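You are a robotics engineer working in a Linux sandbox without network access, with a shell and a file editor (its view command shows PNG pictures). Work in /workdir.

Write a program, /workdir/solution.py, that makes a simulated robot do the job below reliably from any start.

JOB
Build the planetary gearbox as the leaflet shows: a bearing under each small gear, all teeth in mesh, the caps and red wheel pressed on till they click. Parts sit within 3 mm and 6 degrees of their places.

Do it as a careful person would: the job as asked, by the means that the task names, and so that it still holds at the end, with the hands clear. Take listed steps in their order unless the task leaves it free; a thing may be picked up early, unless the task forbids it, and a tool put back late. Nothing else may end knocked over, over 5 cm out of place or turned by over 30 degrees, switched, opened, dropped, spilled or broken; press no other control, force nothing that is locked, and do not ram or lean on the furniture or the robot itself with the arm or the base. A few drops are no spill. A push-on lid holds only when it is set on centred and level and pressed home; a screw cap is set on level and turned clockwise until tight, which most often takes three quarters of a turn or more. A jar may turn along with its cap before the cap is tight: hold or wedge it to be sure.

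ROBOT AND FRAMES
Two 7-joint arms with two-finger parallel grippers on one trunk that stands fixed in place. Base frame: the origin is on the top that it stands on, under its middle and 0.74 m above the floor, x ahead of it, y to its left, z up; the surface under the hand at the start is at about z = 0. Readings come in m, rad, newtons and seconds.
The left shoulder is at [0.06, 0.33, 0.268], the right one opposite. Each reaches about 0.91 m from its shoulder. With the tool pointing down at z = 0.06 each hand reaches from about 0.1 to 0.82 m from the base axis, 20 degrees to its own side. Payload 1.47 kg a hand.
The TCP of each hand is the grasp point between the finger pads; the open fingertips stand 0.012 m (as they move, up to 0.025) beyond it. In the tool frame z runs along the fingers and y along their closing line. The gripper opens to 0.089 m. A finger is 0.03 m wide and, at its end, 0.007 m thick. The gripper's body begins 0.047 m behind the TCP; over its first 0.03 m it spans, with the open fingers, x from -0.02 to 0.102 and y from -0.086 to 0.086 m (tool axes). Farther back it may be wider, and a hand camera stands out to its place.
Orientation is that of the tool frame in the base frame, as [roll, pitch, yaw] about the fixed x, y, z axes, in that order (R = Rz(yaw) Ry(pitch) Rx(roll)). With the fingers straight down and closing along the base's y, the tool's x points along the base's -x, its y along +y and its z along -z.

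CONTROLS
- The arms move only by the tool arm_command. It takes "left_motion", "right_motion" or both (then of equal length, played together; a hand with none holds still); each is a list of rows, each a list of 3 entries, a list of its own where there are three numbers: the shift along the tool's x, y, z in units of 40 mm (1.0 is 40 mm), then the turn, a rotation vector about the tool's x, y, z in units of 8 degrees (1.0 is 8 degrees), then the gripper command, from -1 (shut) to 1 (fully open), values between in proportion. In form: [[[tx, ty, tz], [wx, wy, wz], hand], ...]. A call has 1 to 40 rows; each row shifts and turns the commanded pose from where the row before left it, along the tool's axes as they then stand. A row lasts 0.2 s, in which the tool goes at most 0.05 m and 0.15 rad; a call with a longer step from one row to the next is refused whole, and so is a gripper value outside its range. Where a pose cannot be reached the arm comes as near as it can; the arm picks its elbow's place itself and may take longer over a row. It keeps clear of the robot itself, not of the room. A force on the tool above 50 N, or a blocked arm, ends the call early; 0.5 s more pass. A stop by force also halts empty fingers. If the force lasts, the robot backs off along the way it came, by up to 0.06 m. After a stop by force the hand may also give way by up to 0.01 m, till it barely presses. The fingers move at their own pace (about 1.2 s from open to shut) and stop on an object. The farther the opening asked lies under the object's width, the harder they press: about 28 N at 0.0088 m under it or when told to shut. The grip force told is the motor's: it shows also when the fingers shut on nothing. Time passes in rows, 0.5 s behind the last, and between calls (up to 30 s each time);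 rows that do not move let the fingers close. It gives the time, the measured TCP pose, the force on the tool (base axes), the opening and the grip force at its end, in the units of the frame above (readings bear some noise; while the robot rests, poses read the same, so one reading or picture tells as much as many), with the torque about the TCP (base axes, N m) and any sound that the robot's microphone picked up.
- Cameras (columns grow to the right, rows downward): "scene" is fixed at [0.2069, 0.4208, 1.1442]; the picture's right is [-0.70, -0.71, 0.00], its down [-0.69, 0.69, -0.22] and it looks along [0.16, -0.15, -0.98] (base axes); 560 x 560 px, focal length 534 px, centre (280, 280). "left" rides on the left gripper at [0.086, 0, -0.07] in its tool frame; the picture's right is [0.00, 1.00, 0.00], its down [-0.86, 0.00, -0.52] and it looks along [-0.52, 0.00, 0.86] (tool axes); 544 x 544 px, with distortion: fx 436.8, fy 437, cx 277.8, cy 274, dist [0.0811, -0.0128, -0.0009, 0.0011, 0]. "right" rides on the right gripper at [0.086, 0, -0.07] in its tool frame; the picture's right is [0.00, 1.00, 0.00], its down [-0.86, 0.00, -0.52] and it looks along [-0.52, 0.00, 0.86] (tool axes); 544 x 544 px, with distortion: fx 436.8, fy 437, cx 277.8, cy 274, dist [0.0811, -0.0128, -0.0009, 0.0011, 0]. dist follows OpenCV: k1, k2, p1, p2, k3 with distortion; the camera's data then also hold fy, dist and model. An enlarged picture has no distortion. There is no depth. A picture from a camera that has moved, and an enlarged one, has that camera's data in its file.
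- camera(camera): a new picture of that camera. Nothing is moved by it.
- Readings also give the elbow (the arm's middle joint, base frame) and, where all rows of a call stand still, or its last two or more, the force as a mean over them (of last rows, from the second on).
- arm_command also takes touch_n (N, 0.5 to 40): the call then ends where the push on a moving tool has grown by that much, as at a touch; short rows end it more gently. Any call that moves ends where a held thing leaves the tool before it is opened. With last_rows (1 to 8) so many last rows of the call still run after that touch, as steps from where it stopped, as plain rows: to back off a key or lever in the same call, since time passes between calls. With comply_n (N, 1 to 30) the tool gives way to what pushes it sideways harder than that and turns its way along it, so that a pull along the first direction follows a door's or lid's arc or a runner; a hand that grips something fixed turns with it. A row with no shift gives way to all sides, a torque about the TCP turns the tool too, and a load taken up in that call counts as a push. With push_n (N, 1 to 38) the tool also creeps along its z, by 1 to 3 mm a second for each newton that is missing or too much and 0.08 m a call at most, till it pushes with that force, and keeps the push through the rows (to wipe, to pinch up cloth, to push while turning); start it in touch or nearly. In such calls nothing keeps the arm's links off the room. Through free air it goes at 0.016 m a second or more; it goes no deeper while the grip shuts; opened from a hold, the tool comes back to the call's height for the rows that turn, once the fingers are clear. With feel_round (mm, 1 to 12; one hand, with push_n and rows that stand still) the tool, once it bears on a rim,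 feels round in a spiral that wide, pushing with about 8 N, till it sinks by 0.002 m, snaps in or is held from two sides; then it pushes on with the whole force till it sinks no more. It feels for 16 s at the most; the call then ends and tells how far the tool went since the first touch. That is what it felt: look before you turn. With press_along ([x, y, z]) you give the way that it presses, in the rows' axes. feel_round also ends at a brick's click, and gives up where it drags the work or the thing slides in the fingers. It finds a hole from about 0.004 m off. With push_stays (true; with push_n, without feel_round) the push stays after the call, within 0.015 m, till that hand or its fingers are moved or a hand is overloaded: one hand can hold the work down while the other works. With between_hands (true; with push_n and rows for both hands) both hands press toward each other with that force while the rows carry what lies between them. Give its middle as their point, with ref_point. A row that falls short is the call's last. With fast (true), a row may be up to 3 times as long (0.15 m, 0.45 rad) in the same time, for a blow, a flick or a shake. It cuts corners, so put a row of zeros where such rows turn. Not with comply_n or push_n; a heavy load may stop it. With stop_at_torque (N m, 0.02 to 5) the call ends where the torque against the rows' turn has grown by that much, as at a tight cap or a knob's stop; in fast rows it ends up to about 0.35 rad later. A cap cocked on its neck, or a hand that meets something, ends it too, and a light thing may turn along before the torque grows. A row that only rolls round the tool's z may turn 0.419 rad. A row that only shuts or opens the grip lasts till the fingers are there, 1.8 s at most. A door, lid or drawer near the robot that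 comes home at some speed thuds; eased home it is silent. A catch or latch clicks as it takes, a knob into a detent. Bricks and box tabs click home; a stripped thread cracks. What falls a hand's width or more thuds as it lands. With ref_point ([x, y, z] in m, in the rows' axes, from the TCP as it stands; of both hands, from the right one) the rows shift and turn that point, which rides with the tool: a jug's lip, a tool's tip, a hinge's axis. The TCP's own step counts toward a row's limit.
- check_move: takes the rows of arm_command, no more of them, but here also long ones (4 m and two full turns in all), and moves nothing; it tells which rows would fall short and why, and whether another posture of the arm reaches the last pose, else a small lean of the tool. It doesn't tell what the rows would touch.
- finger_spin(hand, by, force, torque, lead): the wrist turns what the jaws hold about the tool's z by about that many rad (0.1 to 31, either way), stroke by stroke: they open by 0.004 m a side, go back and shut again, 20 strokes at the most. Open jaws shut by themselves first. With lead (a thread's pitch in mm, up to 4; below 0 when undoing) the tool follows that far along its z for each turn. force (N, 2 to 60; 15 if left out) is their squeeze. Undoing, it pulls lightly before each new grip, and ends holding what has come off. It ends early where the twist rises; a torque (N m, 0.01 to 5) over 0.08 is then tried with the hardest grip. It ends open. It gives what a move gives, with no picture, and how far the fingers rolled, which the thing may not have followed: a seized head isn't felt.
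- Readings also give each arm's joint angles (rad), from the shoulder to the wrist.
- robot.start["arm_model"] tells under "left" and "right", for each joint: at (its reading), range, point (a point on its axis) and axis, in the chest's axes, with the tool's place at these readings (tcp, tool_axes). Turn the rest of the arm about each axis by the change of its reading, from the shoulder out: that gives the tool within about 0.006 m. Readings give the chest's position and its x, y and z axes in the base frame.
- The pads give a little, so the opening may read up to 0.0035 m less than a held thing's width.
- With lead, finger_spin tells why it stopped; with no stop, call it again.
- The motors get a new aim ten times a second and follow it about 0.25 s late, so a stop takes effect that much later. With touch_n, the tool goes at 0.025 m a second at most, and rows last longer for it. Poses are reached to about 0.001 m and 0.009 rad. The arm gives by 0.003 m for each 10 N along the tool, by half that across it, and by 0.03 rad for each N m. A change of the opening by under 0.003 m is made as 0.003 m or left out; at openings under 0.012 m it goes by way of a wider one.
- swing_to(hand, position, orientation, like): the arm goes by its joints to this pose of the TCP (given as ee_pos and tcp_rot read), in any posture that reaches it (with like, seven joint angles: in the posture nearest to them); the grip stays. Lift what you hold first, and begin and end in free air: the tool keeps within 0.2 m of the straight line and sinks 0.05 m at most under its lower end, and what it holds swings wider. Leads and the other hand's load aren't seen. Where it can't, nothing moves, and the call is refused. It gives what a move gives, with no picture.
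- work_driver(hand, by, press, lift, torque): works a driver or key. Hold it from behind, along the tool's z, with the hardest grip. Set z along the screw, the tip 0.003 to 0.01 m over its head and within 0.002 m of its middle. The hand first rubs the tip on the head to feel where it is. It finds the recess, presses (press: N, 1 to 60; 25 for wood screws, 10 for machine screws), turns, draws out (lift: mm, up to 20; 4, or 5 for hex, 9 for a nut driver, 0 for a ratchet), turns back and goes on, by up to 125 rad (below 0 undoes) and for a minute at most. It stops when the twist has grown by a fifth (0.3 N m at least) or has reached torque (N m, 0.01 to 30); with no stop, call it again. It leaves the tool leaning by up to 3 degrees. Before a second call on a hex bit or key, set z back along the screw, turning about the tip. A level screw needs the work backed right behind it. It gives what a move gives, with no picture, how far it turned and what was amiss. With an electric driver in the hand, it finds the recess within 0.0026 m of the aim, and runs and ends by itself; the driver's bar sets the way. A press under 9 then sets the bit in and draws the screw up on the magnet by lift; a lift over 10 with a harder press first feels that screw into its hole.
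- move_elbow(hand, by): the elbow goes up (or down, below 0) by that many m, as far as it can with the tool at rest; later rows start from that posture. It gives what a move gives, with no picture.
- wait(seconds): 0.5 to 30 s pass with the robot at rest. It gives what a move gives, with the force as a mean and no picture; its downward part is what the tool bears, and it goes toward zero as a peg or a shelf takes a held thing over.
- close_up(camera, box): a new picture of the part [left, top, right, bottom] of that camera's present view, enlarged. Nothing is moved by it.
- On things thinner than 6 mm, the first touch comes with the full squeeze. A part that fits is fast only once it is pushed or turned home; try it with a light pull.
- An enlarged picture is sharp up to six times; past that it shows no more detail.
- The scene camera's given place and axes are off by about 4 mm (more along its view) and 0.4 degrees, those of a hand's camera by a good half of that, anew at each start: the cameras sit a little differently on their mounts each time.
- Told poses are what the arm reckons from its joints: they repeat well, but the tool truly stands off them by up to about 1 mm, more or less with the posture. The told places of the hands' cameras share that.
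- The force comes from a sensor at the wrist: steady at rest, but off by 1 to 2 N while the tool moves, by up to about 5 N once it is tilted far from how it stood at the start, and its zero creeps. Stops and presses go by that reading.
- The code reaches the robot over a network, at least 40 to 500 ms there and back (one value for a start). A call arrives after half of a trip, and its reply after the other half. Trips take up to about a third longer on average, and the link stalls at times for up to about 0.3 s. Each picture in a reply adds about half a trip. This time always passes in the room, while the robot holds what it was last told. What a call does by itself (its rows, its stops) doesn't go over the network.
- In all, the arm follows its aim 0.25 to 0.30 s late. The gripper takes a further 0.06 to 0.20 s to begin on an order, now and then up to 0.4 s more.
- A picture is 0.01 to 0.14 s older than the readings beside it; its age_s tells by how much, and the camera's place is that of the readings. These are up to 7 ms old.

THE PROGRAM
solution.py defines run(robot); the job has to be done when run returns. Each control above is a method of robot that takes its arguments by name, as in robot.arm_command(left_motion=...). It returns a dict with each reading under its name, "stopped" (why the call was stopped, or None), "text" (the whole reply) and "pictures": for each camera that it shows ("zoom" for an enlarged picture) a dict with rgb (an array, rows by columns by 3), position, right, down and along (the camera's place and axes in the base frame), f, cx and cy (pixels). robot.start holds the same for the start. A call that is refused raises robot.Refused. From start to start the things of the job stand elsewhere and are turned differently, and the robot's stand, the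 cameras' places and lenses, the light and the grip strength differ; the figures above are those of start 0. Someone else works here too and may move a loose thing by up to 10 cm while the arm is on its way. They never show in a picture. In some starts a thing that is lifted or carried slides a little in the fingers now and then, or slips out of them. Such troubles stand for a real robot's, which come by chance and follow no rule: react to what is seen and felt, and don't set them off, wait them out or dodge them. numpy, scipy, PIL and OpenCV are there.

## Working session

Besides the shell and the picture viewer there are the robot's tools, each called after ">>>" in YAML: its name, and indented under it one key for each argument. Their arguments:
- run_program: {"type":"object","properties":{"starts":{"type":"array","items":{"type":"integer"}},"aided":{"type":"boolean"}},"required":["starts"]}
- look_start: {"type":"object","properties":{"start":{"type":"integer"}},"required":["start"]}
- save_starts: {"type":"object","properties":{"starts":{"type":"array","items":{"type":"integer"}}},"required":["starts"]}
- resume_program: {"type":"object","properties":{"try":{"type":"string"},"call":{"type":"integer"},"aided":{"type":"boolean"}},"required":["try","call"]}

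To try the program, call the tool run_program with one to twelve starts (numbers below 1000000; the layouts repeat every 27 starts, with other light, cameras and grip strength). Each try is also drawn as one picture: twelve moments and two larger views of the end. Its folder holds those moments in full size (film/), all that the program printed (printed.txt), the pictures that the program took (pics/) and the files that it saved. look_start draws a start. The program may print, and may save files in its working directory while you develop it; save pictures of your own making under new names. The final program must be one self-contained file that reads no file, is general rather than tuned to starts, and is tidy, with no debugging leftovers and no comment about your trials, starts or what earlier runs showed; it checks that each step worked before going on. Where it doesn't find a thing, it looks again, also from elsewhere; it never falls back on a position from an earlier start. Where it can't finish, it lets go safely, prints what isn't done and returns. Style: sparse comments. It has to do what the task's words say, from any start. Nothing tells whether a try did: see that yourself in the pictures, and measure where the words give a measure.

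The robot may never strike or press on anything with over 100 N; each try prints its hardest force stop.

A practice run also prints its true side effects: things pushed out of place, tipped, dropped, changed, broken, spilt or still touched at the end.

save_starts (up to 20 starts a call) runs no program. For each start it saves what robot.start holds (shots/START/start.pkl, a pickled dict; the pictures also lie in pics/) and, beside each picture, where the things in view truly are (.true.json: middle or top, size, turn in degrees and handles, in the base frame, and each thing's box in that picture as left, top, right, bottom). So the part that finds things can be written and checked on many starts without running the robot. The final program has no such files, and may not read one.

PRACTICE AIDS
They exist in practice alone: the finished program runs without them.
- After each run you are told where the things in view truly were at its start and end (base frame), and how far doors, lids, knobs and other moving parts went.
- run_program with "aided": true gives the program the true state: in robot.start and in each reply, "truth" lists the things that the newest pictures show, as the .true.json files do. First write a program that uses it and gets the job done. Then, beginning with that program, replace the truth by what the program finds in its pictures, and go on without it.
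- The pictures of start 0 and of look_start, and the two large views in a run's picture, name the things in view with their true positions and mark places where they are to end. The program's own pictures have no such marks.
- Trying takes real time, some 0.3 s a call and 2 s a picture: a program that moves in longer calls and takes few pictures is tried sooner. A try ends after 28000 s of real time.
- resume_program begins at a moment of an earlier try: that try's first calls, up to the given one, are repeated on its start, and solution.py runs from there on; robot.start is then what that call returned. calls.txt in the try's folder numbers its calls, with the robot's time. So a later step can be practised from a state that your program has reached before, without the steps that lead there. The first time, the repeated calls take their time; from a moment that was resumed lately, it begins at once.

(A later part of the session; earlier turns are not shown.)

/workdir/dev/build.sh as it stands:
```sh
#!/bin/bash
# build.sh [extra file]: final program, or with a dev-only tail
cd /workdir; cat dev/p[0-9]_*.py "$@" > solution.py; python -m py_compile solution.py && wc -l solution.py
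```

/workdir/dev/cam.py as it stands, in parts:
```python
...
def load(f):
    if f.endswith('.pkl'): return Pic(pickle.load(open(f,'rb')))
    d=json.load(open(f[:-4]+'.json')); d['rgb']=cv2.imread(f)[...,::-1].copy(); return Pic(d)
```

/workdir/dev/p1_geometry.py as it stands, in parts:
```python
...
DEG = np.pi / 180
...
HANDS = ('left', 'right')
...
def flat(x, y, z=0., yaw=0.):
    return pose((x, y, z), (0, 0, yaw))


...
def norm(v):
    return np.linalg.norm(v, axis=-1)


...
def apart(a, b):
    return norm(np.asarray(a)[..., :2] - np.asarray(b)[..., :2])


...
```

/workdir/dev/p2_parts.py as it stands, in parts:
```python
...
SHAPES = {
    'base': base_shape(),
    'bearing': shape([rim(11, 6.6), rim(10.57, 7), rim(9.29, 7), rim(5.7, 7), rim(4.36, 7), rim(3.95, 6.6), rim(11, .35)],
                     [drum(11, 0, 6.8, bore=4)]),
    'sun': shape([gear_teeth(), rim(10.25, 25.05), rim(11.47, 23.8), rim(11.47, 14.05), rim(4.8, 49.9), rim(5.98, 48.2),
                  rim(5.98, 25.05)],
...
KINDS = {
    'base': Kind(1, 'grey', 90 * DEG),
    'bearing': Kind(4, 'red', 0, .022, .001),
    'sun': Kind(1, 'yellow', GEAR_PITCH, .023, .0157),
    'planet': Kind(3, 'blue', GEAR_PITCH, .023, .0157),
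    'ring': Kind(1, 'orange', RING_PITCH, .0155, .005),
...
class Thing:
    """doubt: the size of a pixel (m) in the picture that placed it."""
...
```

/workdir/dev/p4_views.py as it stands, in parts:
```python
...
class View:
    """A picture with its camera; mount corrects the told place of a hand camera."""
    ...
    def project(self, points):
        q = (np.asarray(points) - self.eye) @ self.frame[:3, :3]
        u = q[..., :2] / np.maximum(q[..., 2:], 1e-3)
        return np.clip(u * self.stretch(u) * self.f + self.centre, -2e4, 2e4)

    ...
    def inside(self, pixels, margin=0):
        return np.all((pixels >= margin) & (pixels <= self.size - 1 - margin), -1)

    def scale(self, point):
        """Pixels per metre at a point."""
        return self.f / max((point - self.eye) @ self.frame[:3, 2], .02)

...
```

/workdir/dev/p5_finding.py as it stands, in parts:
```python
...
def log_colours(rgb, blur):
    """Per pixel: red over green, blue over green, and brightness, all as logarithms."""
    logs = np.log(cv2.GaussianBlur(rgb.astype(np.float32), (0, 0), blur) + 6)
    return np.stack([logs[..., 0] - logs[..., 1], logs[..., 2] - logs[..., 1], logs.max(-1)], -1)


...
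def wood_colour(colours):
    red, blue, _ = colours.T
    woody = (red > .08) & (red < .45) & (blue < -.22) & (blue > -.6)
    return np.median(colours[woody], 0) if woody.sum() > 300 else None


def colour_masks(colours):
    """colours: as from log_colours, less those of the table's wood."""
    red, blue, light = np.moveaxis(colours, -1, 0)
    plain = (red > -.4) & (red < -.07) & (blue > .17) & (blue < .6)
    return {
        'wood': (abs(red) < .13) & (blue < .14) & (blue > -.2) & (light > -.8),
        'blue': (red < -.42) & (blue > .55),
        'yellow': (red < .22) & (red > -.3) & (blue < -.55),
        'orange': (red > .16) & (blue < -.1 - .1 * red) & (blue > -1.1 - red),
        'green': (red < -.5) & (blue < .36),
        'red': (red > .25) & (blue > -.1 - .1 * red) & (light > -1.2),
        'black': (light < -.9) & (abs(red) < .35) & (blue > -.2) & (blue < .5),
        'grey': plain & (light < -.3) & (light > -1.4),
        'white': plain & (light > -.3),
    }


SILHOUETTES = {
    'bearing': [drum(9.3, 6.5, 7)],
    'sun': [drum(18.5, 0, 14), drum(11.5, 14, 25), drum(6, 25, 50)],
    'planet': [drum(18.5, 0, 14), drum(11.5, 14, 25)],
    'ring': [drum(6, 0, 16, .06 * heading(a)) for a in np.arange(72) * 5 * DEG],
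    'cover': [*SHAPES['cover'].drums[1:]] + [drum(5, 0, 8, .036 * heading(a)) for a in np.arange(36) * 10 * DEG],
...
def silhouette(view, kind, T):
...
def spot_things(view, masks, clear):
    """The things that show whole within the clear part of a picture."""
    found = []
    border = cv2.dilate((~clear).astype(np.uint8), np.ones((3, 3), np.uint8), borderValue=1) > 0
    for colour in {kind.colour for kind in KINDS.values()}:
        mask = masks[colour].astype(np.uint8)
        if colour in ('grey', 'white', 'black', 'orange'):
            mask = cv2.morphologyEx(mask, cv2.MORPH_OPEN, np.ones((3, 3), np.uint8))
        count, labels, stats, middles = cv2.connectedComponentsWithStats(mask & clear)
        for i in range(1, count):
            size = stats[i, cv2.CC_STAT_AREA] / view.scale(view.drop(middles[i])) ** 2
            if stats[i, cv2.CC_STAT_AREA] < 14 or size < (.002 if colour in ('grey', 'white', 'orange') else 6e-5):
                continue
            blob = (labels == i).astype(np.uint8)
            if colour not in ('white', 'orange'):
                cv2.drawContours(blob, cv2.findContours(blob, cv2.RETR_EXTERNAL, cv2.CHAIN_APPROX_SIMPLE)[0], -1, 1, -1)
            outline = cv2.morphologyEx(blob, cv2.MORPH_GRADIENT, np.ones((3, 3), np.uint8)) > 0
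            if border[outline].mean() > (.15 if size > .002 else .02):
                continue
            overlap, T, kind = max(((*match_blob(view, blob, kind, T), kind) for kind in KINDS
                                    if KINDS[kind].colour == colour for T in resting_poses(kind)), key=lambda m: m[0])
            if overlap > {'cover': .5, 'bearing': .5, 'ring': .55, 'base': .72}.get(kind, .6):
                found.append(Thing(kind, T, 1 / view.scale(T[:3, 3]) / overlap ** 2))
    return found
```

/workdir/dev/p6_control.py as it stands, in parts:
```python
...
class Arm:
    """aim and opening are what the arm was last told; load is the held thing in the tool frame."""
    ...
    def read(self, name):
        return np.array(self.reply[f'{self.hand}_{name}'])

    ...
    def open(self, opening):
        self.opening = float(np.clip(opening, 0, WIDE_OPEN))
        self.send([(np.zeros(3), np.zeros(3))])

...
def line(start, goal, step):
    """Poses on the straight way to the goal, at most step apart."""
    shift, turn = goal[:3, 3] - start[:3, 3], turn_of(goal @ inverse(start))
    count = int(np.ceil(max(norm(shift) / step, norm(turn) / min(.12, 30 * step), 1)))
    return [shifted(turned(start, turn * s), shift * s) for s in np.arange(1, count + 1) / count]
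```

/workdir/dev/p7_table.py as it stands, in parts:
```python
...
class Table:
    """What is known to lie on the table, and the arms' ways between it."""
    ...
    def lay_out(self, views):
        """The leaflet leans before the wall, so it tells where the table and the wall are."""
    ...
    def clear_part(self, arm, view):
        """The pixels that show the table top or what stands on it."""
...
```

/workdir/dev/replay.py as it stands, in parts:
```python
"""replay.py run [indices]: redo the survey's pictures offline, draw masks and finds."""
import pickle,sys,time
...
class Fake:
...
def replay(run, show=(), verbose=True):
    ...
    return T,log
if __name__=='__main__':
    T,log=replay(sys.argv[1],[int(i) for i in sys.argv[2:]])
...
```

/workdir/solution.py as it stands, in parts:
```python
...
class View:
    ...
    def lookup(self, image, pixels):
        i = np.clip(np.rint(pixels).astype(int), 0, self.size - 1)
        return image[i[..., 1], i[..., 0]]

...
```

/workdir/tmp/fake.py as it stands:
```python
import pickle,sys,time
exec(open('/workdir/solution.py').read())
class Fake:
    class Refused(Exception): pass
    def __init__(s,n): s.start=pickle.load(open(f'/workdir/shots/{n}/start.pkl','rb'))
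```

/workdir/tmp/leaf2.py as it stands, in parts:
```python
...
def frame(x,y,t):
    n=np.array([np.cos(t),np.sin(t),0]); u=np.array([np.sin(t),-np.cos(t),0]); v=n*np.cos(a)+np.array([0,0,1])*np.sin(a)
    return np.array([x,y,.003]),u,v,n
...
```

>>> run_program:
  starts: [28,29,31,32,33,34,36,37]
  aided: true

```text
start 28: the program ran to its end; ended at 87 s after 42 calls; force stops 0; side effects: none; picture: runs/009_start28/film.png
truly, at the start (base frame, m): gearbox base middle [0.258, 0.246, 0.03], turned -83.0 degrees; ball bearing middle [0.467, 0.418, 0.016], turned -101.0 degrees; ball bearing middle [0.459, 0.378, 0.016], turned -101.0 degrees; ball bearing middle [0.452, 0.339, 0.016], turned -101.0 degrees; ball bearing middle [0.444, 0.3, 0.016], turned -101.0 degrees; sun gear middle [0.359, 0.39, 0.025], turned 102.0 degrees; planet gear middle [0.396, 0.578, 0.013], turned 18.0 degrees; planet gear middle [0.157, 0.563, 0.013], turned -92.0 degrees; planet gear middle [0.105, 0.649, 0.013], turned -141.0 degrees; ring gear middle [0.2, 0.435, 0.008], turned -108.0 degrees; spacer middle [0.376, 0.193, 0.015], turned 125.0 degrees; spacer middle [0.094, -0.01, 0.015], turned 64.0 degrees; spacer middle [0.398, 0.064, 0.015], turned 74.0 degrees; spacer middle [0.366, 0.115, 0.015], turned 13.0 degrees; cover frame middle [0.224, 0.052, 0.014], turned -79.0 degrees; locking cap middle [0.457, 0.065, 0.008], turned 50.0 degrees
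truly, at the end (base frame, m): gearbox base middle [0.258, 0.246, 0.03], turned -83.0 degrees; ball bearing middle [0.467, 0.418, 0.016], turned -101.0 degrees; ball bearing middle [0.459, 0.378, 0.016], turned -101.0 degrees; ball bearing middle [0.452, 0.339, 0.016], turned -101.0 degrees; ball bearing middle [0.444, 0.3, 0.016], turned -101.0 degrees; sun gear middle [0.359, 0.39, 0.025], turned 102.0 degrees; planet gear middle [0.396, 0.578, 0.013], turned 18.0 degrees; planet gear middle [0.157, 0.563, 0.013], turned -92.0 degrees; planet gear middle [0.105, 0.649, 0.013], turned -141.0 degrees; ring gear middle [0.2, 0.435, 0.008], turned -108.0 degrees; spacer middle [0.376, 0.193, 0.015], turned 125.0 degrees; spacer middle [0.094, -0.01, 0.015], turned 64.0 degrees; spacer middle [0.398, 0.064, 0.015], turned 74.0 degrees; spacer middle [0.366, 0.115, 0.015], turned 13.0 degrees; cover frame middle [0.224, 0.052, 0.014], turned -79.0 degrees; locking cap middle [0.457, 0.065, 0.008], turned 50.0 degrees
ok False 12 ['bearing']

start 29: the program ran to its end; ended at 50 s after 22 calls; force stops 0; side effects: none; picture: runs/009_start29/film.png
truly, at the start (base frame, m): gearbox base middle [0.204, 0.034, 0.03], turned 6.0 degrees; ball bearing middle [0.41, 0.234, 0.016], turned -74.0 degrees; ball bearing middle [0.42, 0.196, 0.016], turned -74.0 degrees; ball bearing middle [0.431, 0.157, 0.016], turned -74.0 degrees; ball bearing middle [0.442, 0.119, 0.016], turned -74.0 degrees; sun gear middle [0.475, 0.293, 0.025], turned 94.0 degrees; planet gear middle [0.07, 0.228, 0.013], turned -144.0 degrees; planet gear middle [0.147, 0.265, 0.013], turned -53.0 degrees; planet gear middle [0.142, 0.177, 0.013], turned 162.0 degrees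; ring gear middle [0.275, 0.229, 0.008], turned -88.0 degrees; spacer middle [0.099, -0.183, 0.015], turned -28.0 degrees; spacer middle [0.261, -0.346, 0.015], turned -168.0 degrees; spacer middle [0.425, -0.146, 0.015], turned -47.0 degrees; spacer middle [0.347, -0.334, 0.015], turned -76.0 degrees; cover frame middle [0.278, -0.15, 0.014], turned -93.0 degrees; locking cap middle [0.224, -0.305, 0.008], turned -179.0 degrees
truly, at the end (base frame, m): gearbox base middle [0.204, 0.034, 0.03], turned 6.0 degrees; ball bearing middle [0.41, 0.234, 0.016], turned -74.0 degrees; ball bearing middle [0.42, 0.196, 0.016], turned -74.0 degrees; ball bearing middle [0.431, 0.157, 0.016], turned -74.0 degrees; ball bearing middle [0.442, 0.119, 0.016], turned -74.0 degrees; sun gear middle [0.475, 0.293, 0.025], turned 94.0 degrees; planet gear middle [0.07, 0.228, 0.013], turned -144.0 degrees; planet gear middle [0.147, 0.265, 0.013], turned -53.0 degrees; planet gear middle [0.142, 0.177, 0.013], turned 162.0 degrees; ring gear middle [0.275, 0.229, 0.008], turned -88.0 degrees; spacer middle [0.099, -0.183, 0.015], turned -28.0 degrees; spacer middle [0.261, -0.346, 0.015], turned -168.0 degrees; spacer middle [0.425, -0.146, 0.015], turned -47.0 degrees; spacer middle [0.347, -0.334, 0.015], turned -76.0 degrees; cover frame middle [0.278, -0.15, 0.014], turned -93.0 degrees; locking cap middle [0.224, -0.305, 0.008], turned -179.0 degrees
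ok True 8 []

start 31: the program ran to its end; ended at 85 s after 32 calls; force stops 0; side effects: none; picture: runs/009_start31/film.png
truly, at the start (base frame, m): gearbox base middle [0.43, 0.191, 0.03], turned -49.0 degrees; ball bearing middle [0.628, 0.328, 0.016], turned -146.0 degrees; ball bearing middle [0.595, 0.305, 0.016], turned -146.0 degrees; ball bearing middle [0.562, 0.283, 0.016], turned -146.0 degrees; ball bearing middle [0.529, 0.26, 0.016], turned -146.0 degrees; sun gear middle [0.697, 0.514, 0.025], turned 25.0 degrees; planet gear middle [0.276, 0.405, 0.013], turned -128.0 degrees; planet gear middle [0.588, 0.503, 0.013], turned -48.0 degrees; ring gear middle [0.461, 0.442, 0.008], turned 38.0 degrees; spacer middle [0.284, -0.01, 0.015], turned 97.0 degrees; spacer middle [0.116, 0.024, 0.015], turned 178.0 degrees; spacer middle [0.334, 0.031, 0.015], turned -101.0 degrees; spacer middle [0.258, -0.118, 0.015], turned 130.0 degrees; cover frame middle [0.22, 0.149, 0.014], turned -136.0 degrees; locking cap middle [-0.032, 0.09, 0.008], turned 27.0 degrees; locking cap middle [0.327, 0.098, 0.008], turned -39.0 degrees
truly, at the end (base frame, m): gearbox base middle [0.43, 0.191, 0.03], turned -49.0 degrees; ball bearing middle [0.628, 0.328, 0.016], turned -146.0 degrees; ball bearing middle [0.595, 0.305, 0.016], turned -146.0 degrees; ball bearing middle [0.562, 0.283, 0.016], turned -146.0 degrees; ball bearing middle [0.529, 0.26, 0.016], turned -146.0 degrees; sun gear middle [0.697, 0.514, 0.025], turned 25.0 degrees; planet gear middle [0.276, 0.405, 0.013], turned -128.0 degrees; planet gear middle [0.588, 0.503, 0.013], turned -48.0 degrees; planet gear middle [0.651, 0.637, 0.013], turned -153.0 degrees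; ring gear middle [0.461, 0.442, 0.008], turned 38.0 degrees; spacer middle [0.284, -0.01, 0.015], turned 97.0 degrees; spacer middle [0.116, 0.024, 0.015], turned 178.0 degrees; spacer middle [0.334, 0.031, 0.015], turned -101.0 degrees; spacer middle [0.258, -0.118, 0.015], turned 130.0 degrees; cover frame middle [0.22, 0.149, 0.014], turned -136.0 degrees; locking cap middle [-0.032, 0.09, 0.008], turned 27.0 degrees
ok False 12 []

start 32: the program ran to its end; ended at 36 s after 11 calls; force stops 0; side effects: none; picture: runs/009_start32/film.png
truly, at the start (base frame, m): gearbox base middle [0.159, 0.106, 0.03], turned -98.0 degrees; ball bearing middle [0.38, 0.263, 0.016], turned -76.0 degrees; ball bearing middle [0.39, 0.224, 0.016], turned -76.0 degrees; ball bearing middle [0.4, 0.186, 0.016], turned -76.0 degrees; ball bearing middle [0.41, 0.147, 0.016], turned -76.0 degrees; planet gear middle [0.225, 0.427, 0.013], turned -8.0 degrees; planet gear middle [0.371, 0.361, 0.013], turned -56.0 degrees; ring gear middle [0.249, 0.286, 0.008], turned -168.0 degrees; spacer middle [0.36, -0.318, 0.015], turned 72.0 degrees; spacer middle [0.338, -0.237, 0.015], turned 102.0 degrees; spacer middle [0.373, -0.401, 0.015], turned 17.0 degrees; spacer middle [0.496, -0.262, 0.015], turned 61.0 degrees; cover frame middle [0.146, -0.129, 0.009], turned 77.0 degrees; locking cap middle [0.178, -0.303, 0.008], turned -74.0 degrees; locking cap middle [0.497, -0.191, 0.008], turned 97.0 degrees; locking cap middle [0.392, 0.008, 0.008], turned -173.0 degrees
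truly, at the end (base frame, m): gearbox base middle [0.159, 0.106, 0.03], turned -98.0 degrees; ball bearing middle [0.38, 0.263, 0.016], turned -76.0 degrees; ball bearing middle [0.39, 0.224, 0.016], turned -76.0 degrees; ball bearing middle [0.4, 0.186, 0.016], turned -76.0 degrees; ball bearing middle [0.41, 0.147, 0.016], turned -76.0 degrees; sun gear middle [0.167, 0.517, 0.025], turned 166.0 degrees; planet gear middle [0.394, 0.524, 0.013], turned -148.0 degrees; planet gear middle [0.225, 0.427, 0.013], turned -8.0 degrees; planet gear middle [0.371, 0.361, 0.013], turned -56.0 degrees; ring gear middle [0.249, 0.286, 0.008], turned -168.0 degrees; spacer middle [0.338, -0.237, 0.015], turned 102.0 degrees; cover frame middle [0.146, -0.129, 0.009], turned 77.0 degrees; locking cap middle [0.178, -0.303, 0.008], turned -74.0 degrees; locking cap middle [0.392, 0.008, 0.008], turned -173.0 degrees; locking cap middle [0.387, -0.073, 0.008], turned 95.0 degrees; drive wheel middle [0.296, 0.145, 0.009], turned 140.0 degrees
ok True 5 []

start 33: the program ran to its end; ended at 109 s after 41 calls; force stops 0; side effects: none; picture: runs/009_start33/film.png
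truly, at the start (base frame, m): gearbox base middle [0.272, 0.265, 0.03], turned -87.0 degrees; ball bearing middle [0.408, 0.549, 0.016], turned -90.0 degrees; ball bearing middle [0.407, 0.509, 0.016], turned -90.0 degrees; ball bearing middle [0.407, 0.469, 0.016], turned -90.0 degrees; ball bearing middle [0.407, 0.429, 0.016], turned -90.0 degrees; sun gear middle [0.064, 0.452, 0.025], turned -31.0 degrees; planet gear middle [0.289, 0.591, 0.013], turned 167.0 degrees; planet gear middle [0.108, 0.548, 0.013], turned 43.0 degrees; ring gear middle [0.28, 0.471, 0.008], turned -96.0 degrees; spacer middle [0.068, -0.123, 0.015], turned 65.0 degrees; spacer middle [0.021, 0.172, 0.015], turned 112.0 degrees; spacer middle [0.401, 0.21, 0.015], turned -125.0 degrees; spacer middle [0.533, 0.05, 0.015], turned -80.0 degrees; cover frame middle [0.246, 0.031, 0.011], turned 100.0 degrees; locking cap middle [0.401, 0.01, 0.008], turned -119.0 degrees; locking cap middle [0.396, 0.073, 0.008], turned -31.0 degrees
truly, at the end (base frame, m): gearbox base middle [0.272, 0.265, 0.03], turned -87.0 degrees; ball bearing middle [0.408, 0.549, 0.016], turned -90.0 degrees; ball bearing middle [0.407, 0.509, 0.016], turned -90.0 degrees; ball bearing middle [0.407, 0.469, 0.016], turned -90.0 degrees; ball bearing middle [0.407, 0.429, 0.016], turned -90.0 degrees; sun gear middle [0.064, 0.452, 0.025], turned -31.0 degrees; planet gear middle [0.289, 0.591, 0.013], turned 167.0 degrees; planet gear middle [0.108, 0.548, 0.013], turned 43.0 degrees; ring gear middle [0.28, 0.471, 0.008], turned -96.0 degrees; spacer middle [0.068, -0.123, 0.015], turned 65.0 degrees; spacer middle [0.021, 0.172, 0.015], turned 112.0 degrees; spacer middle [0.401, 0.21, 0.015], turned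 -125.0 degrees; spacer middle [0.533, 0.05, 0.015], turned -80.0 degrees; cover frame middle [0.246, 0.031, 0.011], turned 100.0 degrees; locking cap middle [0.401, 0.01, 0.008], turned -119.0 degrees; locking cap middle [0.396, 0.073, 0.008], turned -31.0 degrees
ok False 12 ['bearing', 'cap']

start 34: the program ran to its end; ended at 86 s after 29 calls; force stops 0; side effects: none; picture: runs/009_start34/film.png
truly, at the start (base frame, m): gearbox base middle [0.347, 0.204, 0.03], turned -120.0 degrees; ball bearing middle [0.578, 0.256, 0.016], turned -134.0 degrees; ball bearing middle [0.55, 0.228, 0.016], turned -134.0 degrees; ball bearing middle [0.522, 0.199, 0.016], turned -134.0 degrees; ball bearing middle [0.494, 0.171, 0.016], turned -134.0 degrees; sun gear middle [0.627, 0.339, 0.025], turned -141.0 degrees; planet gear middle [0.694, 0.417, 0.013], turned 28.0 degrees; planet gear middle [0.556, 0.58, 0.013], turned 165.0 degrees; planet gear middle [0.748, 0.294, 0.013], turned -67.0 degrees; ring gear middle [0.431, 0.402, 0.008], turned 20.0 degrees; spacer middle [-0.025, 0.167, 0.015], turned -17.0 degrees; spacer middle [0.073, 0.066, 0.015], turned -78.0 degrees; spacer middle [0.206, -0.139, 0.015], turned -71.0 degrees; spacer middle [0.349, -0.149, 0.015], turned -123.0 degrees; cover frame middle [0.24, 0.057, 0.014], turned -135.0 degrees; locking cap middle [0.105, 0.018, 0.008], turned 165.0 degrees
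truly, at the end (base frame, m): gearbox base middle [0.347, 0.204, 0.03], turned -120.0 degrees; ring gear middle [0.431, 0.402, 0.008], turned 20.0 degrees; spacer middle [-0.025, 0.167, 0.015], turned -17.0 degrees; spacer middle [0.073, 0.066, 0.015], turned -78.0 degrees; spacer middle [0.206, -0.139, 0.015], turned -71.0 degrees; spacer middle [0.349, -0.149, 0.015], turned -123.0 degrees; cover frame middle [0.24, 0.057, 0.014], turned -135.0 degrees; locking cap middle [0.105, 0.018, 0.008], turned 165.0 degrees; locking cap middle [0.34, -0.019, 0.008], turned 111.0 degrees; locking cap middle [0.138, -0.17, 0.008], turned 118.0 degrees; locking cap middle [0.228, -0.105, 0.008], turned -53.0 degrees; drive wheel middle [0.175, 0.177, 0.009], turned -179.0 degrees; cover rest middle [0.24, 0.057, 0.005], turned -135.0 degrees; leaflet middle [0.588, 0.003, 0.133], turned -139.0 degrees
ok False 12 ['bearing']

start 36: the program ran to its end; ended at 54 s after 23 calls; force stops 0; side effects: none; picture: runs/009_start36/film.png
truly, at the start (base frame, m): gearbox base middle [0.319, -0.111, 0.03], turned -45.0 degrees; ball bearing middle [0.276, 0.141, 0.016], turned -46.0 degrees; ball bearing middle [0.304, 0.112, 0.016], turned -46.0 degrees; ball bearing middle [0.332, 0.083, 0.016], turned -46.0 degrees; ball bearing middle [0.36, 0.055, 0.016], turned -46.0 degrees; sun gear middle [-0.022, -0.099, 0.025], turned -98.0 degrees; planet gear middle [0.182, -0.234, 0.013], turned 115.0 degrees; planet gear middle [0.147, 0.249, 0.013], turned -72.0 degrees; planet gear middle [0.122, 0.162, 0.013], turned 102.0 degrees; ring gear middle [0.185, -0.004, 0.008], turned -35.0 degrees; spacer middle [0.607, -0.218, 0.015], turned 25.0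 degrees; spacer middle [0.733, -0.253, 0.015], turned 152.0 degrees; spacer middle [0.566, -0.172, 0.015], turned 13.0 degrees; spacer middle [0.629, -0.311, 0.015], turned 113.0 degrees; cover frame middle [0.442, -0.283, 0.014], turned -47.0 degrees; locking cap middle [0.532, -0.359, 0.008], turned 20.0 degrees
truly, at the end (base frame, m): gearbox base middle [0.319, -0.111, 0.03], turned -45.0 degrees; ball bearing middle [0.276, 0.141, 0.016], turned -46.0 degrees; ball bearing middle [0.304, 0.112, 0.016], turned -46.0 degrees; ball bearing middle [0.332, 0.083, 0.016], turned -46.0 degrees; ball bearing middle [0.36, 0.055, 0.016], turned -46.0 degrees; sun gear middle [-0.022, -0.099, 0.025], turned -98.0 degrees; planet gear middle [0.182, -0.234, 0.013], turned 115.0 degrees; planet gear middle [0.122, 0.162, 0.013], turned 102.0 degrees; ring gear middle [0.185, -0.004, 0.008], turned -35.0 degrees; spacer middle [0.607, -0.218, 0.015], turned 25.0 degrees; spacer middle [0.733, -0.253, 0.015], turned 152.0 degrees; spacer middle [0.566, -0.172, 0.015], turned 13.0 degrees; spacer middle [0.629, -0.311, 0.015], turned 113.0 degrees; cover frame middle [0.442, -0.283, 0.014], turned -47.0 degrees; locking cap middle [0.532, -0.359, 0.008], turned 20.0 degrees; locking cap middle [0.675, -0.283, 0.008], turned 16.0 degrees
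ok True 7 []

start 37: the program ran to its end; ended at 65 s after 26 calls; force stops 0; side effects: none; picture: runs/009_start37/film.png
truly, at the start (base frame, m): gearbox base middle [0.239, 0.15, 0.03], turned -87.0 degrees; ball bearing middle [0.432, 0.367, 0.016], turned -99.0 degrees; ball bearing middle [0.425, 0.328, 0.016], turned -99.0 degrees; ball bearing middle [0.419, 0.288, 0.016], turned -99.0 degrees; ball bearing middle [0.413, 0.249, 0.016], turned -99.0 degrees; sun gear middle [0.416, 0.623, 0.025], turned -95.0 degrees; planet gear middle [0.107, 0.419, 0.013], turned -101.0 degrees; planet gear middle [0.461, 0.484, 0.013], turned -30.0 degrees; planet gear middle [0.093, 0.551, 0.013], turned 50.0 degrees; ring gear middle [0.276, 0.363, 0.008], turned 164.0 degrees; spacer middle [0.438, 0.115, 0.015], turned -143.0 degrees; spacer middle [0.225, -0.083, 0.015], turned -76.0 degrees; spacer middle [0.332, -0.269, 0.015], turned -40.0 degrees; cover frame middle [0.358, -0.054, 0.014], turned -103.0 degrees; locking cap middle [0.532, -0.228, 0.008], turned -26.0 degrees; locking cap middle [0.238, -0.044, 0.008], turned 14.0 degrees
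truly, at the end (base frame, m): gearbox base middle [0.239, 0.15, 0.03], turned -87.0 degrees; ball bearing middle [0.432, 0.367, 0.016], turned -99.0 degrees; ball bearing middle [0.425, 0.328, 0.016], turned -99.0 degrees; ball bearing middle [0.419, 0.288, 0.016], turned -99.0 degrees; ball bearing middle [0.413, 0.249, 0.016], turned -99.0 degrees; sun gear middle [0.416, 0.623, 0.025], turned -95.0 degrees; planet gear middle [0.107, 0.419, 0.013], turned -101.0 degrees; planet gear middle [0.461, 0.484, 0.013], turned -30.0 degrees; planet gear middle [0.093, 0.551, 0.013], turned 50.0 degrees; ring gear middle [0.276, 0.363, 0.008], turned 164.0 degrees; spacer middle [0.438, 0.115, 0.015], turned -143.0 degrees; spacer middle [0.225, -0.083, 0.015], turned -76.0 degrees; spacer middle [0.332, -0.269, 0.015], turned -40.0 degrees; cover frame middle [0.358, -0.054, 0.014], turned -103.0 degrees; locking cap middle [0.532, -0.228, 0.008], turned -26.0 degrees; locking cap middle [0.238, -0.044, 0.008], turned 14.0 degrees
ok True 8 []
```

```bash
cd /workdir; cat > dev/colours.py <<'EOF'
import glob,json
exec(open('/workdir/dev/replay.py').read().split("if __name__")[0])
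NAMES={'gearbox base':'base','ball bearing':'bearing','sun gear':'sun','planet gear':'planet','ring gear':'ring','spacer':'spacer','cover frame':'cover','locking cap':'cap','drive wheel':'wheel'}
def true_things(lst):
    return [Thing(NAMES[t['name']],flat(*t['centre'][:2],t['centre'][2]-SHAPES[NAMES[t['name']]].height/2,t['yaw']*DEG)) for t in lst if t['name'] in NAMES]
data=[]
for f in sorted(glob.glob('/workdir/runs/00[89]_*/log.pkl')):
    start,log=pickle.load(open(f,'rb')); r=Fake(); r.start=start
    T=Table.__new__(Table); T.arms=[Arm(r,h) for h in HANDS]
    T.lay_out([View(start['pictures'][n]) for n in ('scene',*HANDS)])
    alltruth={(t['name'],tuple(np.round(t['centre'],2))):t for _,rep,_ in log for t in rep['truth']}
    things=true_things(alltruth.values())
    for k,rep,replies in log[:14]:
        for a in T.arms: a.reply=replies[a.hand]; a.aim=a.tool
        arm=T.arms[HANDS.index(k['camera'])]; v=View(rep['pictures'][arm.hand])
        data.append((f.split('/')[-2],rep['pictures'][arm.hand],T.clear_part(arm,v),[(t.kind,t.pose) for t in things]))
pickle.dump(data,open('/workdir/tmp/views.pkl','wb')); print(len(data))
EOF
python dev/colours.py
cat > tmp/col2.py <<'EOF'
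exec(open('tmp/fake.py').read())
data=pickle.load(open('tmp/views.pkl','rb')); rng=np.random.default_rng(0)
S={}
for run,pic,clear,things in data:
    v=View(pic); c=log_colours(v.rgb,1); w=wood_colour(c[clear]); c=c-w
    anyt=np.zeros(clear.shape,np.uint8)
    for kind,T in things:
        if not v.inside(v.project(T[:3,3]),-60) or (T[:3,3]-v.eye)@v.frame[:3,2]<.05: continue
        m=silhouette(v,kind,T); anyt|=cv2.dilate(m,np.ones((9,9),np.uint8))
        if kind=='bearing':
            p=c[(m>0)&clear]
            if len(p)>50: p=p[p[:,0]>np.percentile(p[:,0],65)]; S.setdefault(kind,[]).append(p[rng.integers(len(p),size=60)])
            continue
        m=cv2.erode(m,np.ones((5,5) if kind in('cover','ring') else (7,7),np.uint8))
        p=c[(m>0)&clear]
        if len(p)>20: S.setdefault(kind,[]).append(p[rng.integers(len(p),size=60)])
    p=c[clear&(anyt==0)]; S.setdefault('wood',[]).append(p[rng.integers(len(p),size=600)])
S={k:np.vstack(v) for k,v in S.items()}; pickle.dump(S,open('tmp/S.pkl','wb'))
cols=dict(wood=(60,110,150),base=(128,128,128),cover=(255,255,255),spacer=(255,0,255),planet=(255,80,0),sun=(0,255,255),ring=(0,140,255),cap=(0,255,0),wheel=(0,0,255),bearing=(180,180,255))
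ims=[]
for ax,ay in ((0,1),(2,1),(0,2)):
    im=np.zeros((640,640,3),np.uint8)
    for g in np.arange(-2,2.01,.5):
        u=int(320+g*150); cv2.line(im,(u,0),(u,639),(50,50,50) if g else (90,90,90)); cv2.line(im,(0,u),(639,u),(50,50,50) if g else (90,90,90))
    for k,c in cols.items():
        p=S[k][rng.integers(len(S[k]),size=20000 if k=='wood' else 4000)]
        x=(320+p[:,ax]*150).astype(int).clip(0,639); y=(320-p[:,ay]*150).astype(int).clip(0,639); im[y,x]=c
    ims.append(im)
cv2.imwrite('tmp/a.png',np.hstack(ims))
for k,p in S.items(): print(k,len(p),np.percentile(p,[5,50,95],axis=0).T.round(2).tolist())
EOF
python tmp/col2.py
```

```text
107Traceback (most recent call last):
  File "/workdir/tmp/col2.py", line 26, in <module>
    p=S[k][rng.integers(len(S[k]),size=20000 if k=='wood' else 4000)]
      ~^^^
KeyError: 'wheel'
```

View /workdir/tmp/a.png

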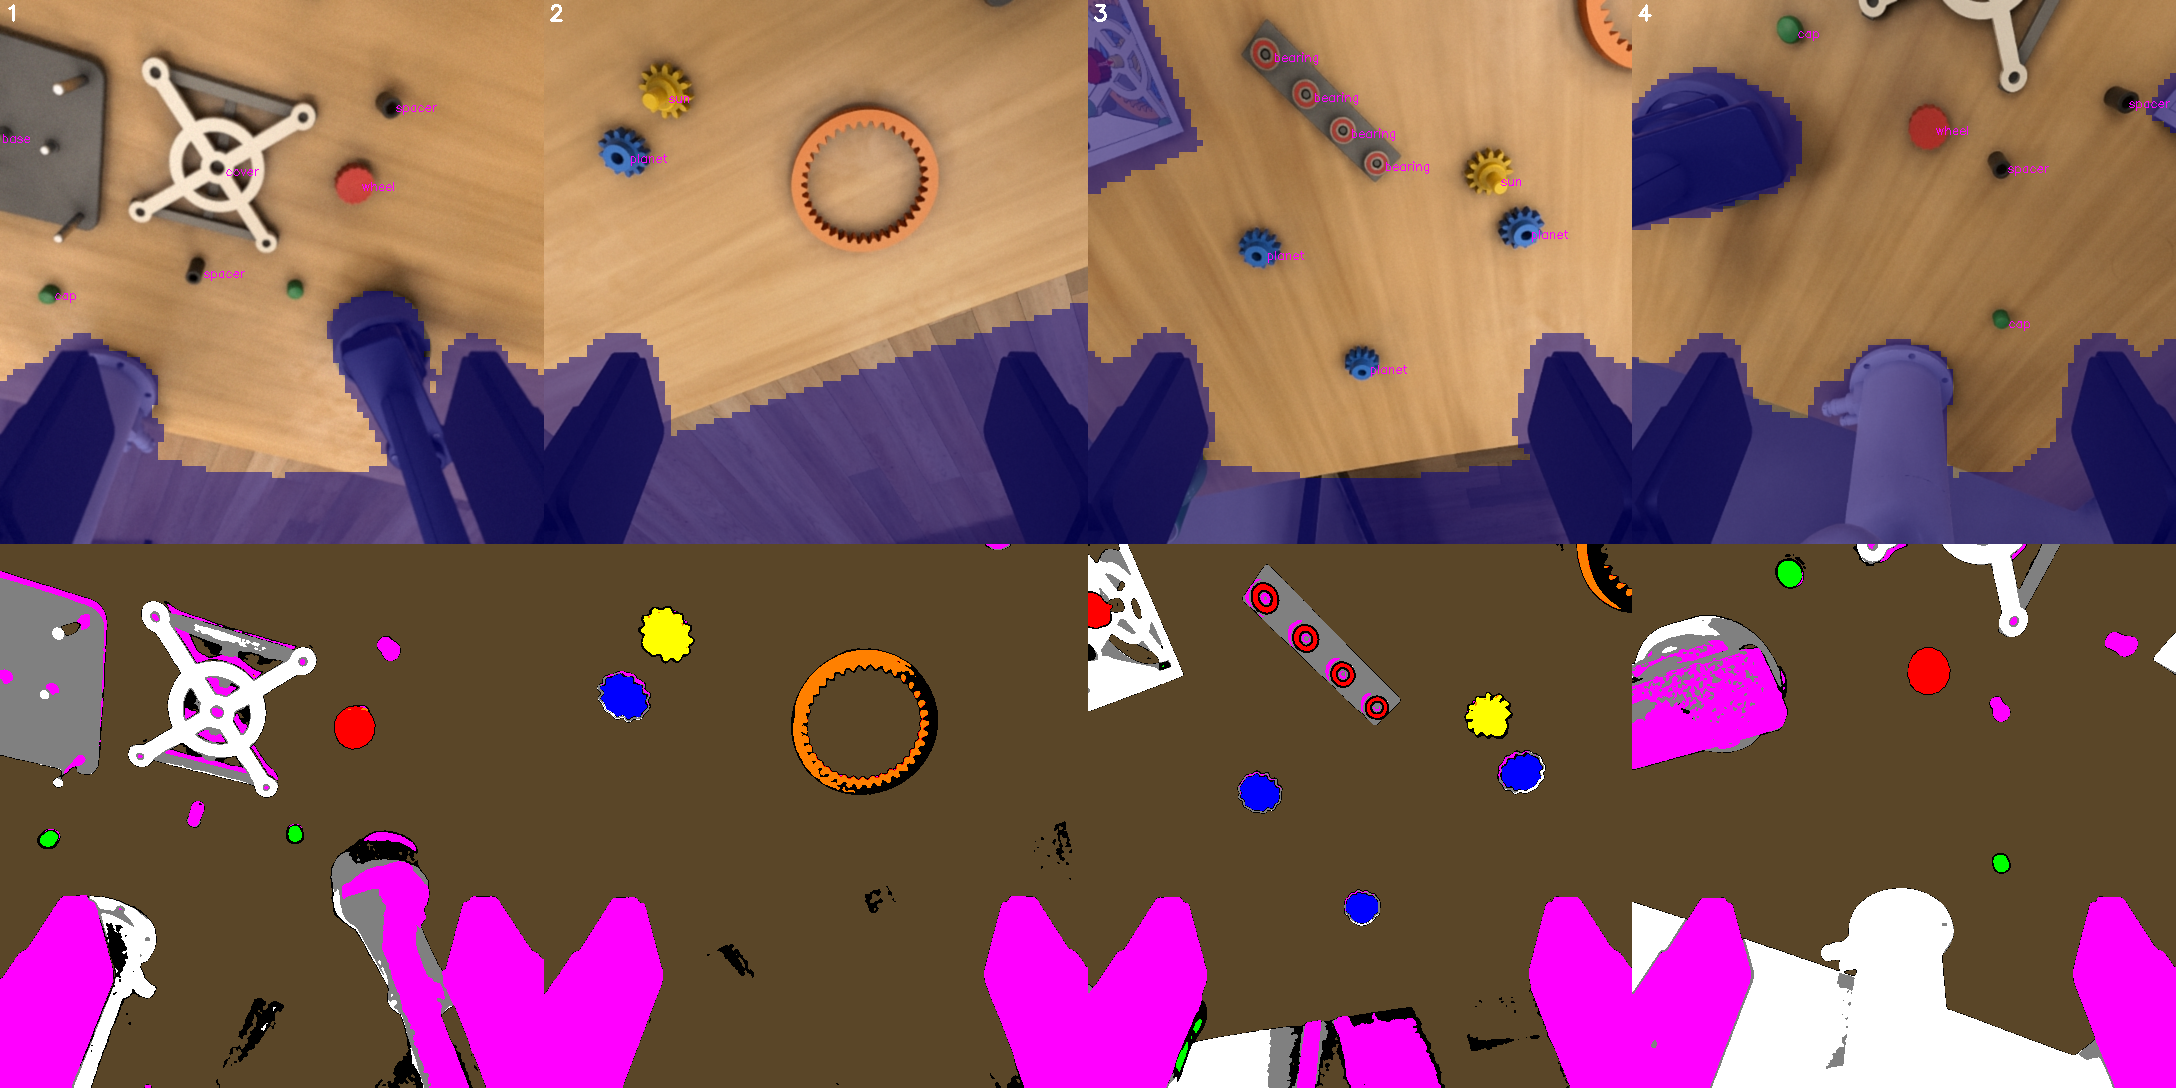

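```bash
cd /workdir; python - <<'EOF'
s=open('tmp/col2.py').read()
s=s.replace("    anyt=np.zeros","    things=things+[(t.kind,t.pose) for t in spot_things(v,colour_masks(c),clear) if t.kind in('wheel','cap')]\n    anyt=np.zeros")
open('tmp/col2.py','w').write(s)
EOF
python tmp/col2.py
```

```text
base 1740 [[-0.24, -0.21, -0.15], [0.27, 0.33, 0.4], [-0.93, -0.58, -0.36]]
bearing 5400 [[0.13, 0.38, 0.66], [0.18, 0.26, 0.31], [-0.34, -0.2, -0.07]]
sun 1800 [[-0.02, 0.03, 0.14], [-1.8, -1.07, -0.49], [-0.75, -0.18, 0.13]]
planet 4440 [[-1.0, -0.71, -0.25], [0.61, 0.85, 1.01], [-1.32, -0.43, 0.06]]
ring 2220 [[0.14, 0.35, 0.63], [-0.91, -0.36, -0.06], [-0.76, 0.05, 0.28]]
cover 2160 [[-0.21, -0.18, -0.08], [0.16, 0.28, 0.34], [-0.81, 0.17, 0.34]]
cap 8340 [[-1.1, -0.91, -0.61], [-0.24, -0.11, 0.02], [-0.95, -0.42, -0.17]]
wood 64200 [[-0.06, -0.0, 0.03], [-0.06, 0.0, 0.14], [-0.3, -0.0, 0.15]]
spacer 6180 [[-0.19, -0.03, 0.06], [-0.09, 0.13, 0.33], [-2.5, -1.33, -0.66]]
wheel 1260 [[0.55, 0.79, 1.02], [-0.01, 0.25, 0.29], [-0.58, 0.06, 0.16]]
```

View /workdir/tmp/a.png

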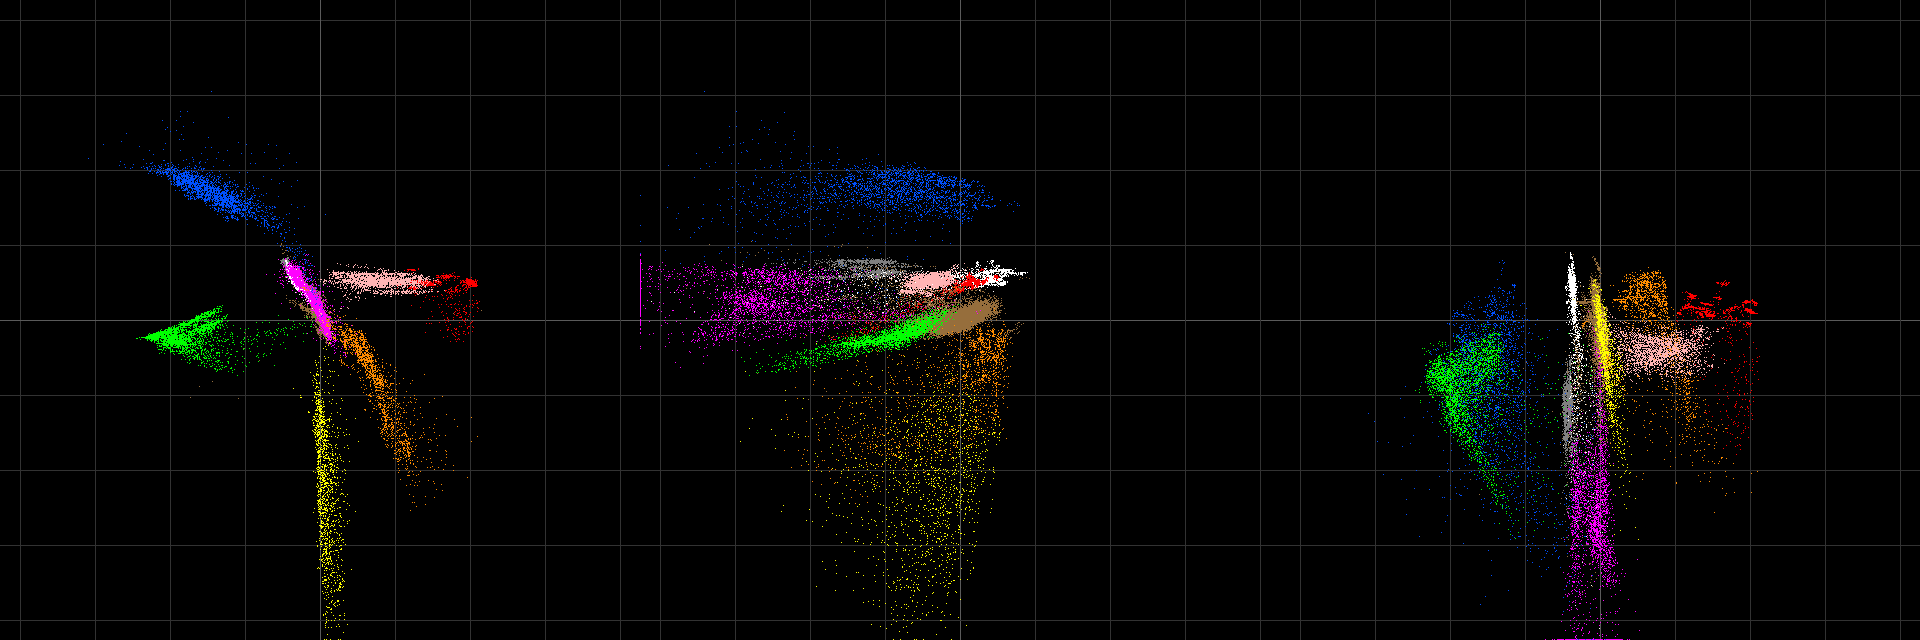

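```bash
cd /workdir; python - <<'EOF'
s=open('dev/p5_finding.py').read()
old=s[s.index("def colour_masks(colours):"):s.index("SILHOUETTES = {")]
new='''def colour_masks(colours):
    """colours: as from log_colours, less those of the table's wood."""
    red, blue, light = np.moveaxis(colours, -1, 0)
    wood = (abs(red) < .11) & (blue < .15) & (blue > -.2) & (light > -.55)
    blur = lambda image: cv2.blur(image.astype(np.float32), (61, 61))
    light = light - blur(light * wood) / (blur(wood) + .03)
    flush = red + .55 * blue
    plain = (red > -.4) & (abs(flush) < .14) & (blue > .17)
    return {
        'wood': wood,
        'blue': (red < -.25) & (blue > .5) | (flush < -.17) & (blue > .36),
        'yellow': (red < .05 - .15 * blue) & (red > -.3) & (blue < -.33),
        'orange': (red > .09 - .2 * blue) & (red > .1) & (blue < .14 - .42 * red),
        'green': (flush < -.33) & (blue < .3) & (red < -.3),
        'red': (flush > .17) & (blue > .14 - .42 * red) & (light > -1.4),
        'black': (light < -.58) & (abs(red) < .3) & (blue > -.3) & (blue < .45),
        'grey': plain & (light < -.25) & (light > -1.5),
        'white': plain & (light > -.25),
    }


'''
s=s.replace(old,new)
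open('dev/p5_finding.py','w').write(s)
EOF
dev/build.sh
cat > tmp/ev.py <<'EOF'
exec(open('tmp/fake.py').read())
import collections
data=pickle.load(open('tmp/views.pkl','rb'))
st=collections.defaultdict(lambda:[0,0,0]); crops=[]; t0=time.time()
def crop(v,p,label,masks,kind):
    c=v.project(p); h=int(max(20,SHAPES[kind].radius*1.6*v.scale(p)))
    a=cv2.getRectSubPix(v.rgb,(2*h,2*h),tuple(map(float,c))); m=cv2.getRectSubPix(masks[KINDS[kind].colour].astype(np.uint8)*255,(2*h,2*h),tuple(map(float,c)))
    im=cv2.resize(np.hstack([a,np.dstack([m]*3)]),(200,100)); cv2.putText(im,label,(0,10),0,.35,(255,0,255),1); crops.append(im)
for n,(run,pic,clear,things) in enumerate(data):
    v=View(pic); c=log_colours(v.rgb,1); m=colour_masks(c-wood_colour(c[clear])); found=spot_things(v,m,clear)
    for kind,T in things:
        t=Thing(kind,T)
        if not v.inside(v.project(t.middle)): continue
        s=cv2.dilate(silhouette(v,kind,T),np.ones((9,9),np.uint8))>0
        if not clear[s].all() or s[0].any() or s[:,0].any() or s[:,-1].any() or norm(t.middle-v.eye)>.52: continue
        ok=any(f.kind==kind and apart(f.middle,t.middle)<.013 for f in found); st[kind][0]+=1; st[kind][1]+=ok
        if not ok: crop(v,t.middle,f'miss {kind} {n}',m,kind)
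    for f in found:
        if f.kind in('cap','wheel','mug'):
            if any(apart(f.middle,T[:3,3])<.02 and k!=f.kind for k,T in things): crop(v,f.middle,f'FALSE {f.kind} {n}',m,f.kind)
            continue
        if not any(k==f.kind and apart(f.middle,Thing(k,T).middle)<.013 for k,T in things): st[f.kind][2]+=1; crop(v,f.middle,f'FALSE {f.kind} {n}',m,f.kind)
print(dict(st),time.time()-t0)
crops=crops[:64]
while len(crops)%8: crops.append(crops[0]*0)
cv2.imwrite('tmp/a.png',np.vstack([np.hstack(crops[i:i+8]) for i in range(0,len(crops),8)])[...,::-1])
EOF
python tmp/ev.py
```

```text
1135 solution.py
{'bearing': [61, 61, 0], 'sun': [17, 17, 0], 'planet': [44, 44, 0], 'spacer': [75, 75, 14], 'cover': [11, 11, 3], 'cap': [36, 36, 0], 'base': [12, 12, 4], 'ring': [9, 9, 0]} 10.448537111282349
```

View /workdir/tmp/a.png

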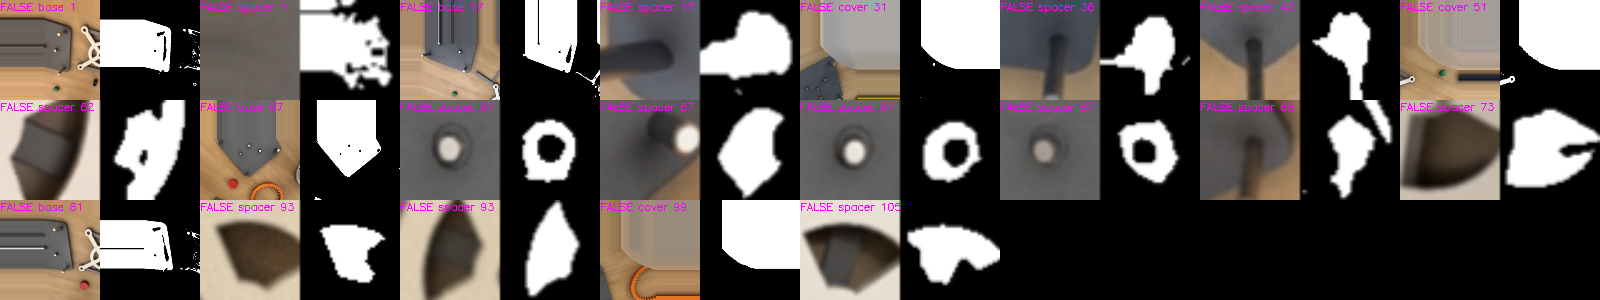

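```bash
cd /workdir; python - <<'EOF'
s=open('dev/p5_finding.py').read()
old=s[s.index("            if colour not in ('white', 'orange'):"):s.index("            overlap, T, kind = max(")]
new='''            outline = max(cv2.findContours(blob, cv2.RETR_EXTERNAL, cv2.CHAIN_APPROX_NONE)[0], key=len)
            if colour not in ('white', 'orange'):
                cv2.drawContours(blob, [outline], -1, 1, -1)
            if view.lookup(border, outline[:, 0]).mean() > (.08 if size > .002 else .02):
                continue
            if colour == 'black' and masks['wood'][cv2.dilate(blob, np.ones((13, 13), np.uint8)) > blob].mean() < .5:
                continue
'''
s=s.replace(old,new)
open('dev/p5_finding.py','w').write(s)
EOF
dev/build.sh; python tmp/ev.py
```

```text
1137 solution.py
{'bearing': [61, 61, 0], 'sun': [17, 17, 0], 'planet': [44, 44, 0], 'spacer': [75, 74, 0], 'cover': [11, 11, 0], 'cap': [36, 36, 0], 'ring': [9, 9, 0], 'base': [12, 12, 0]} 7.532121181488037
```

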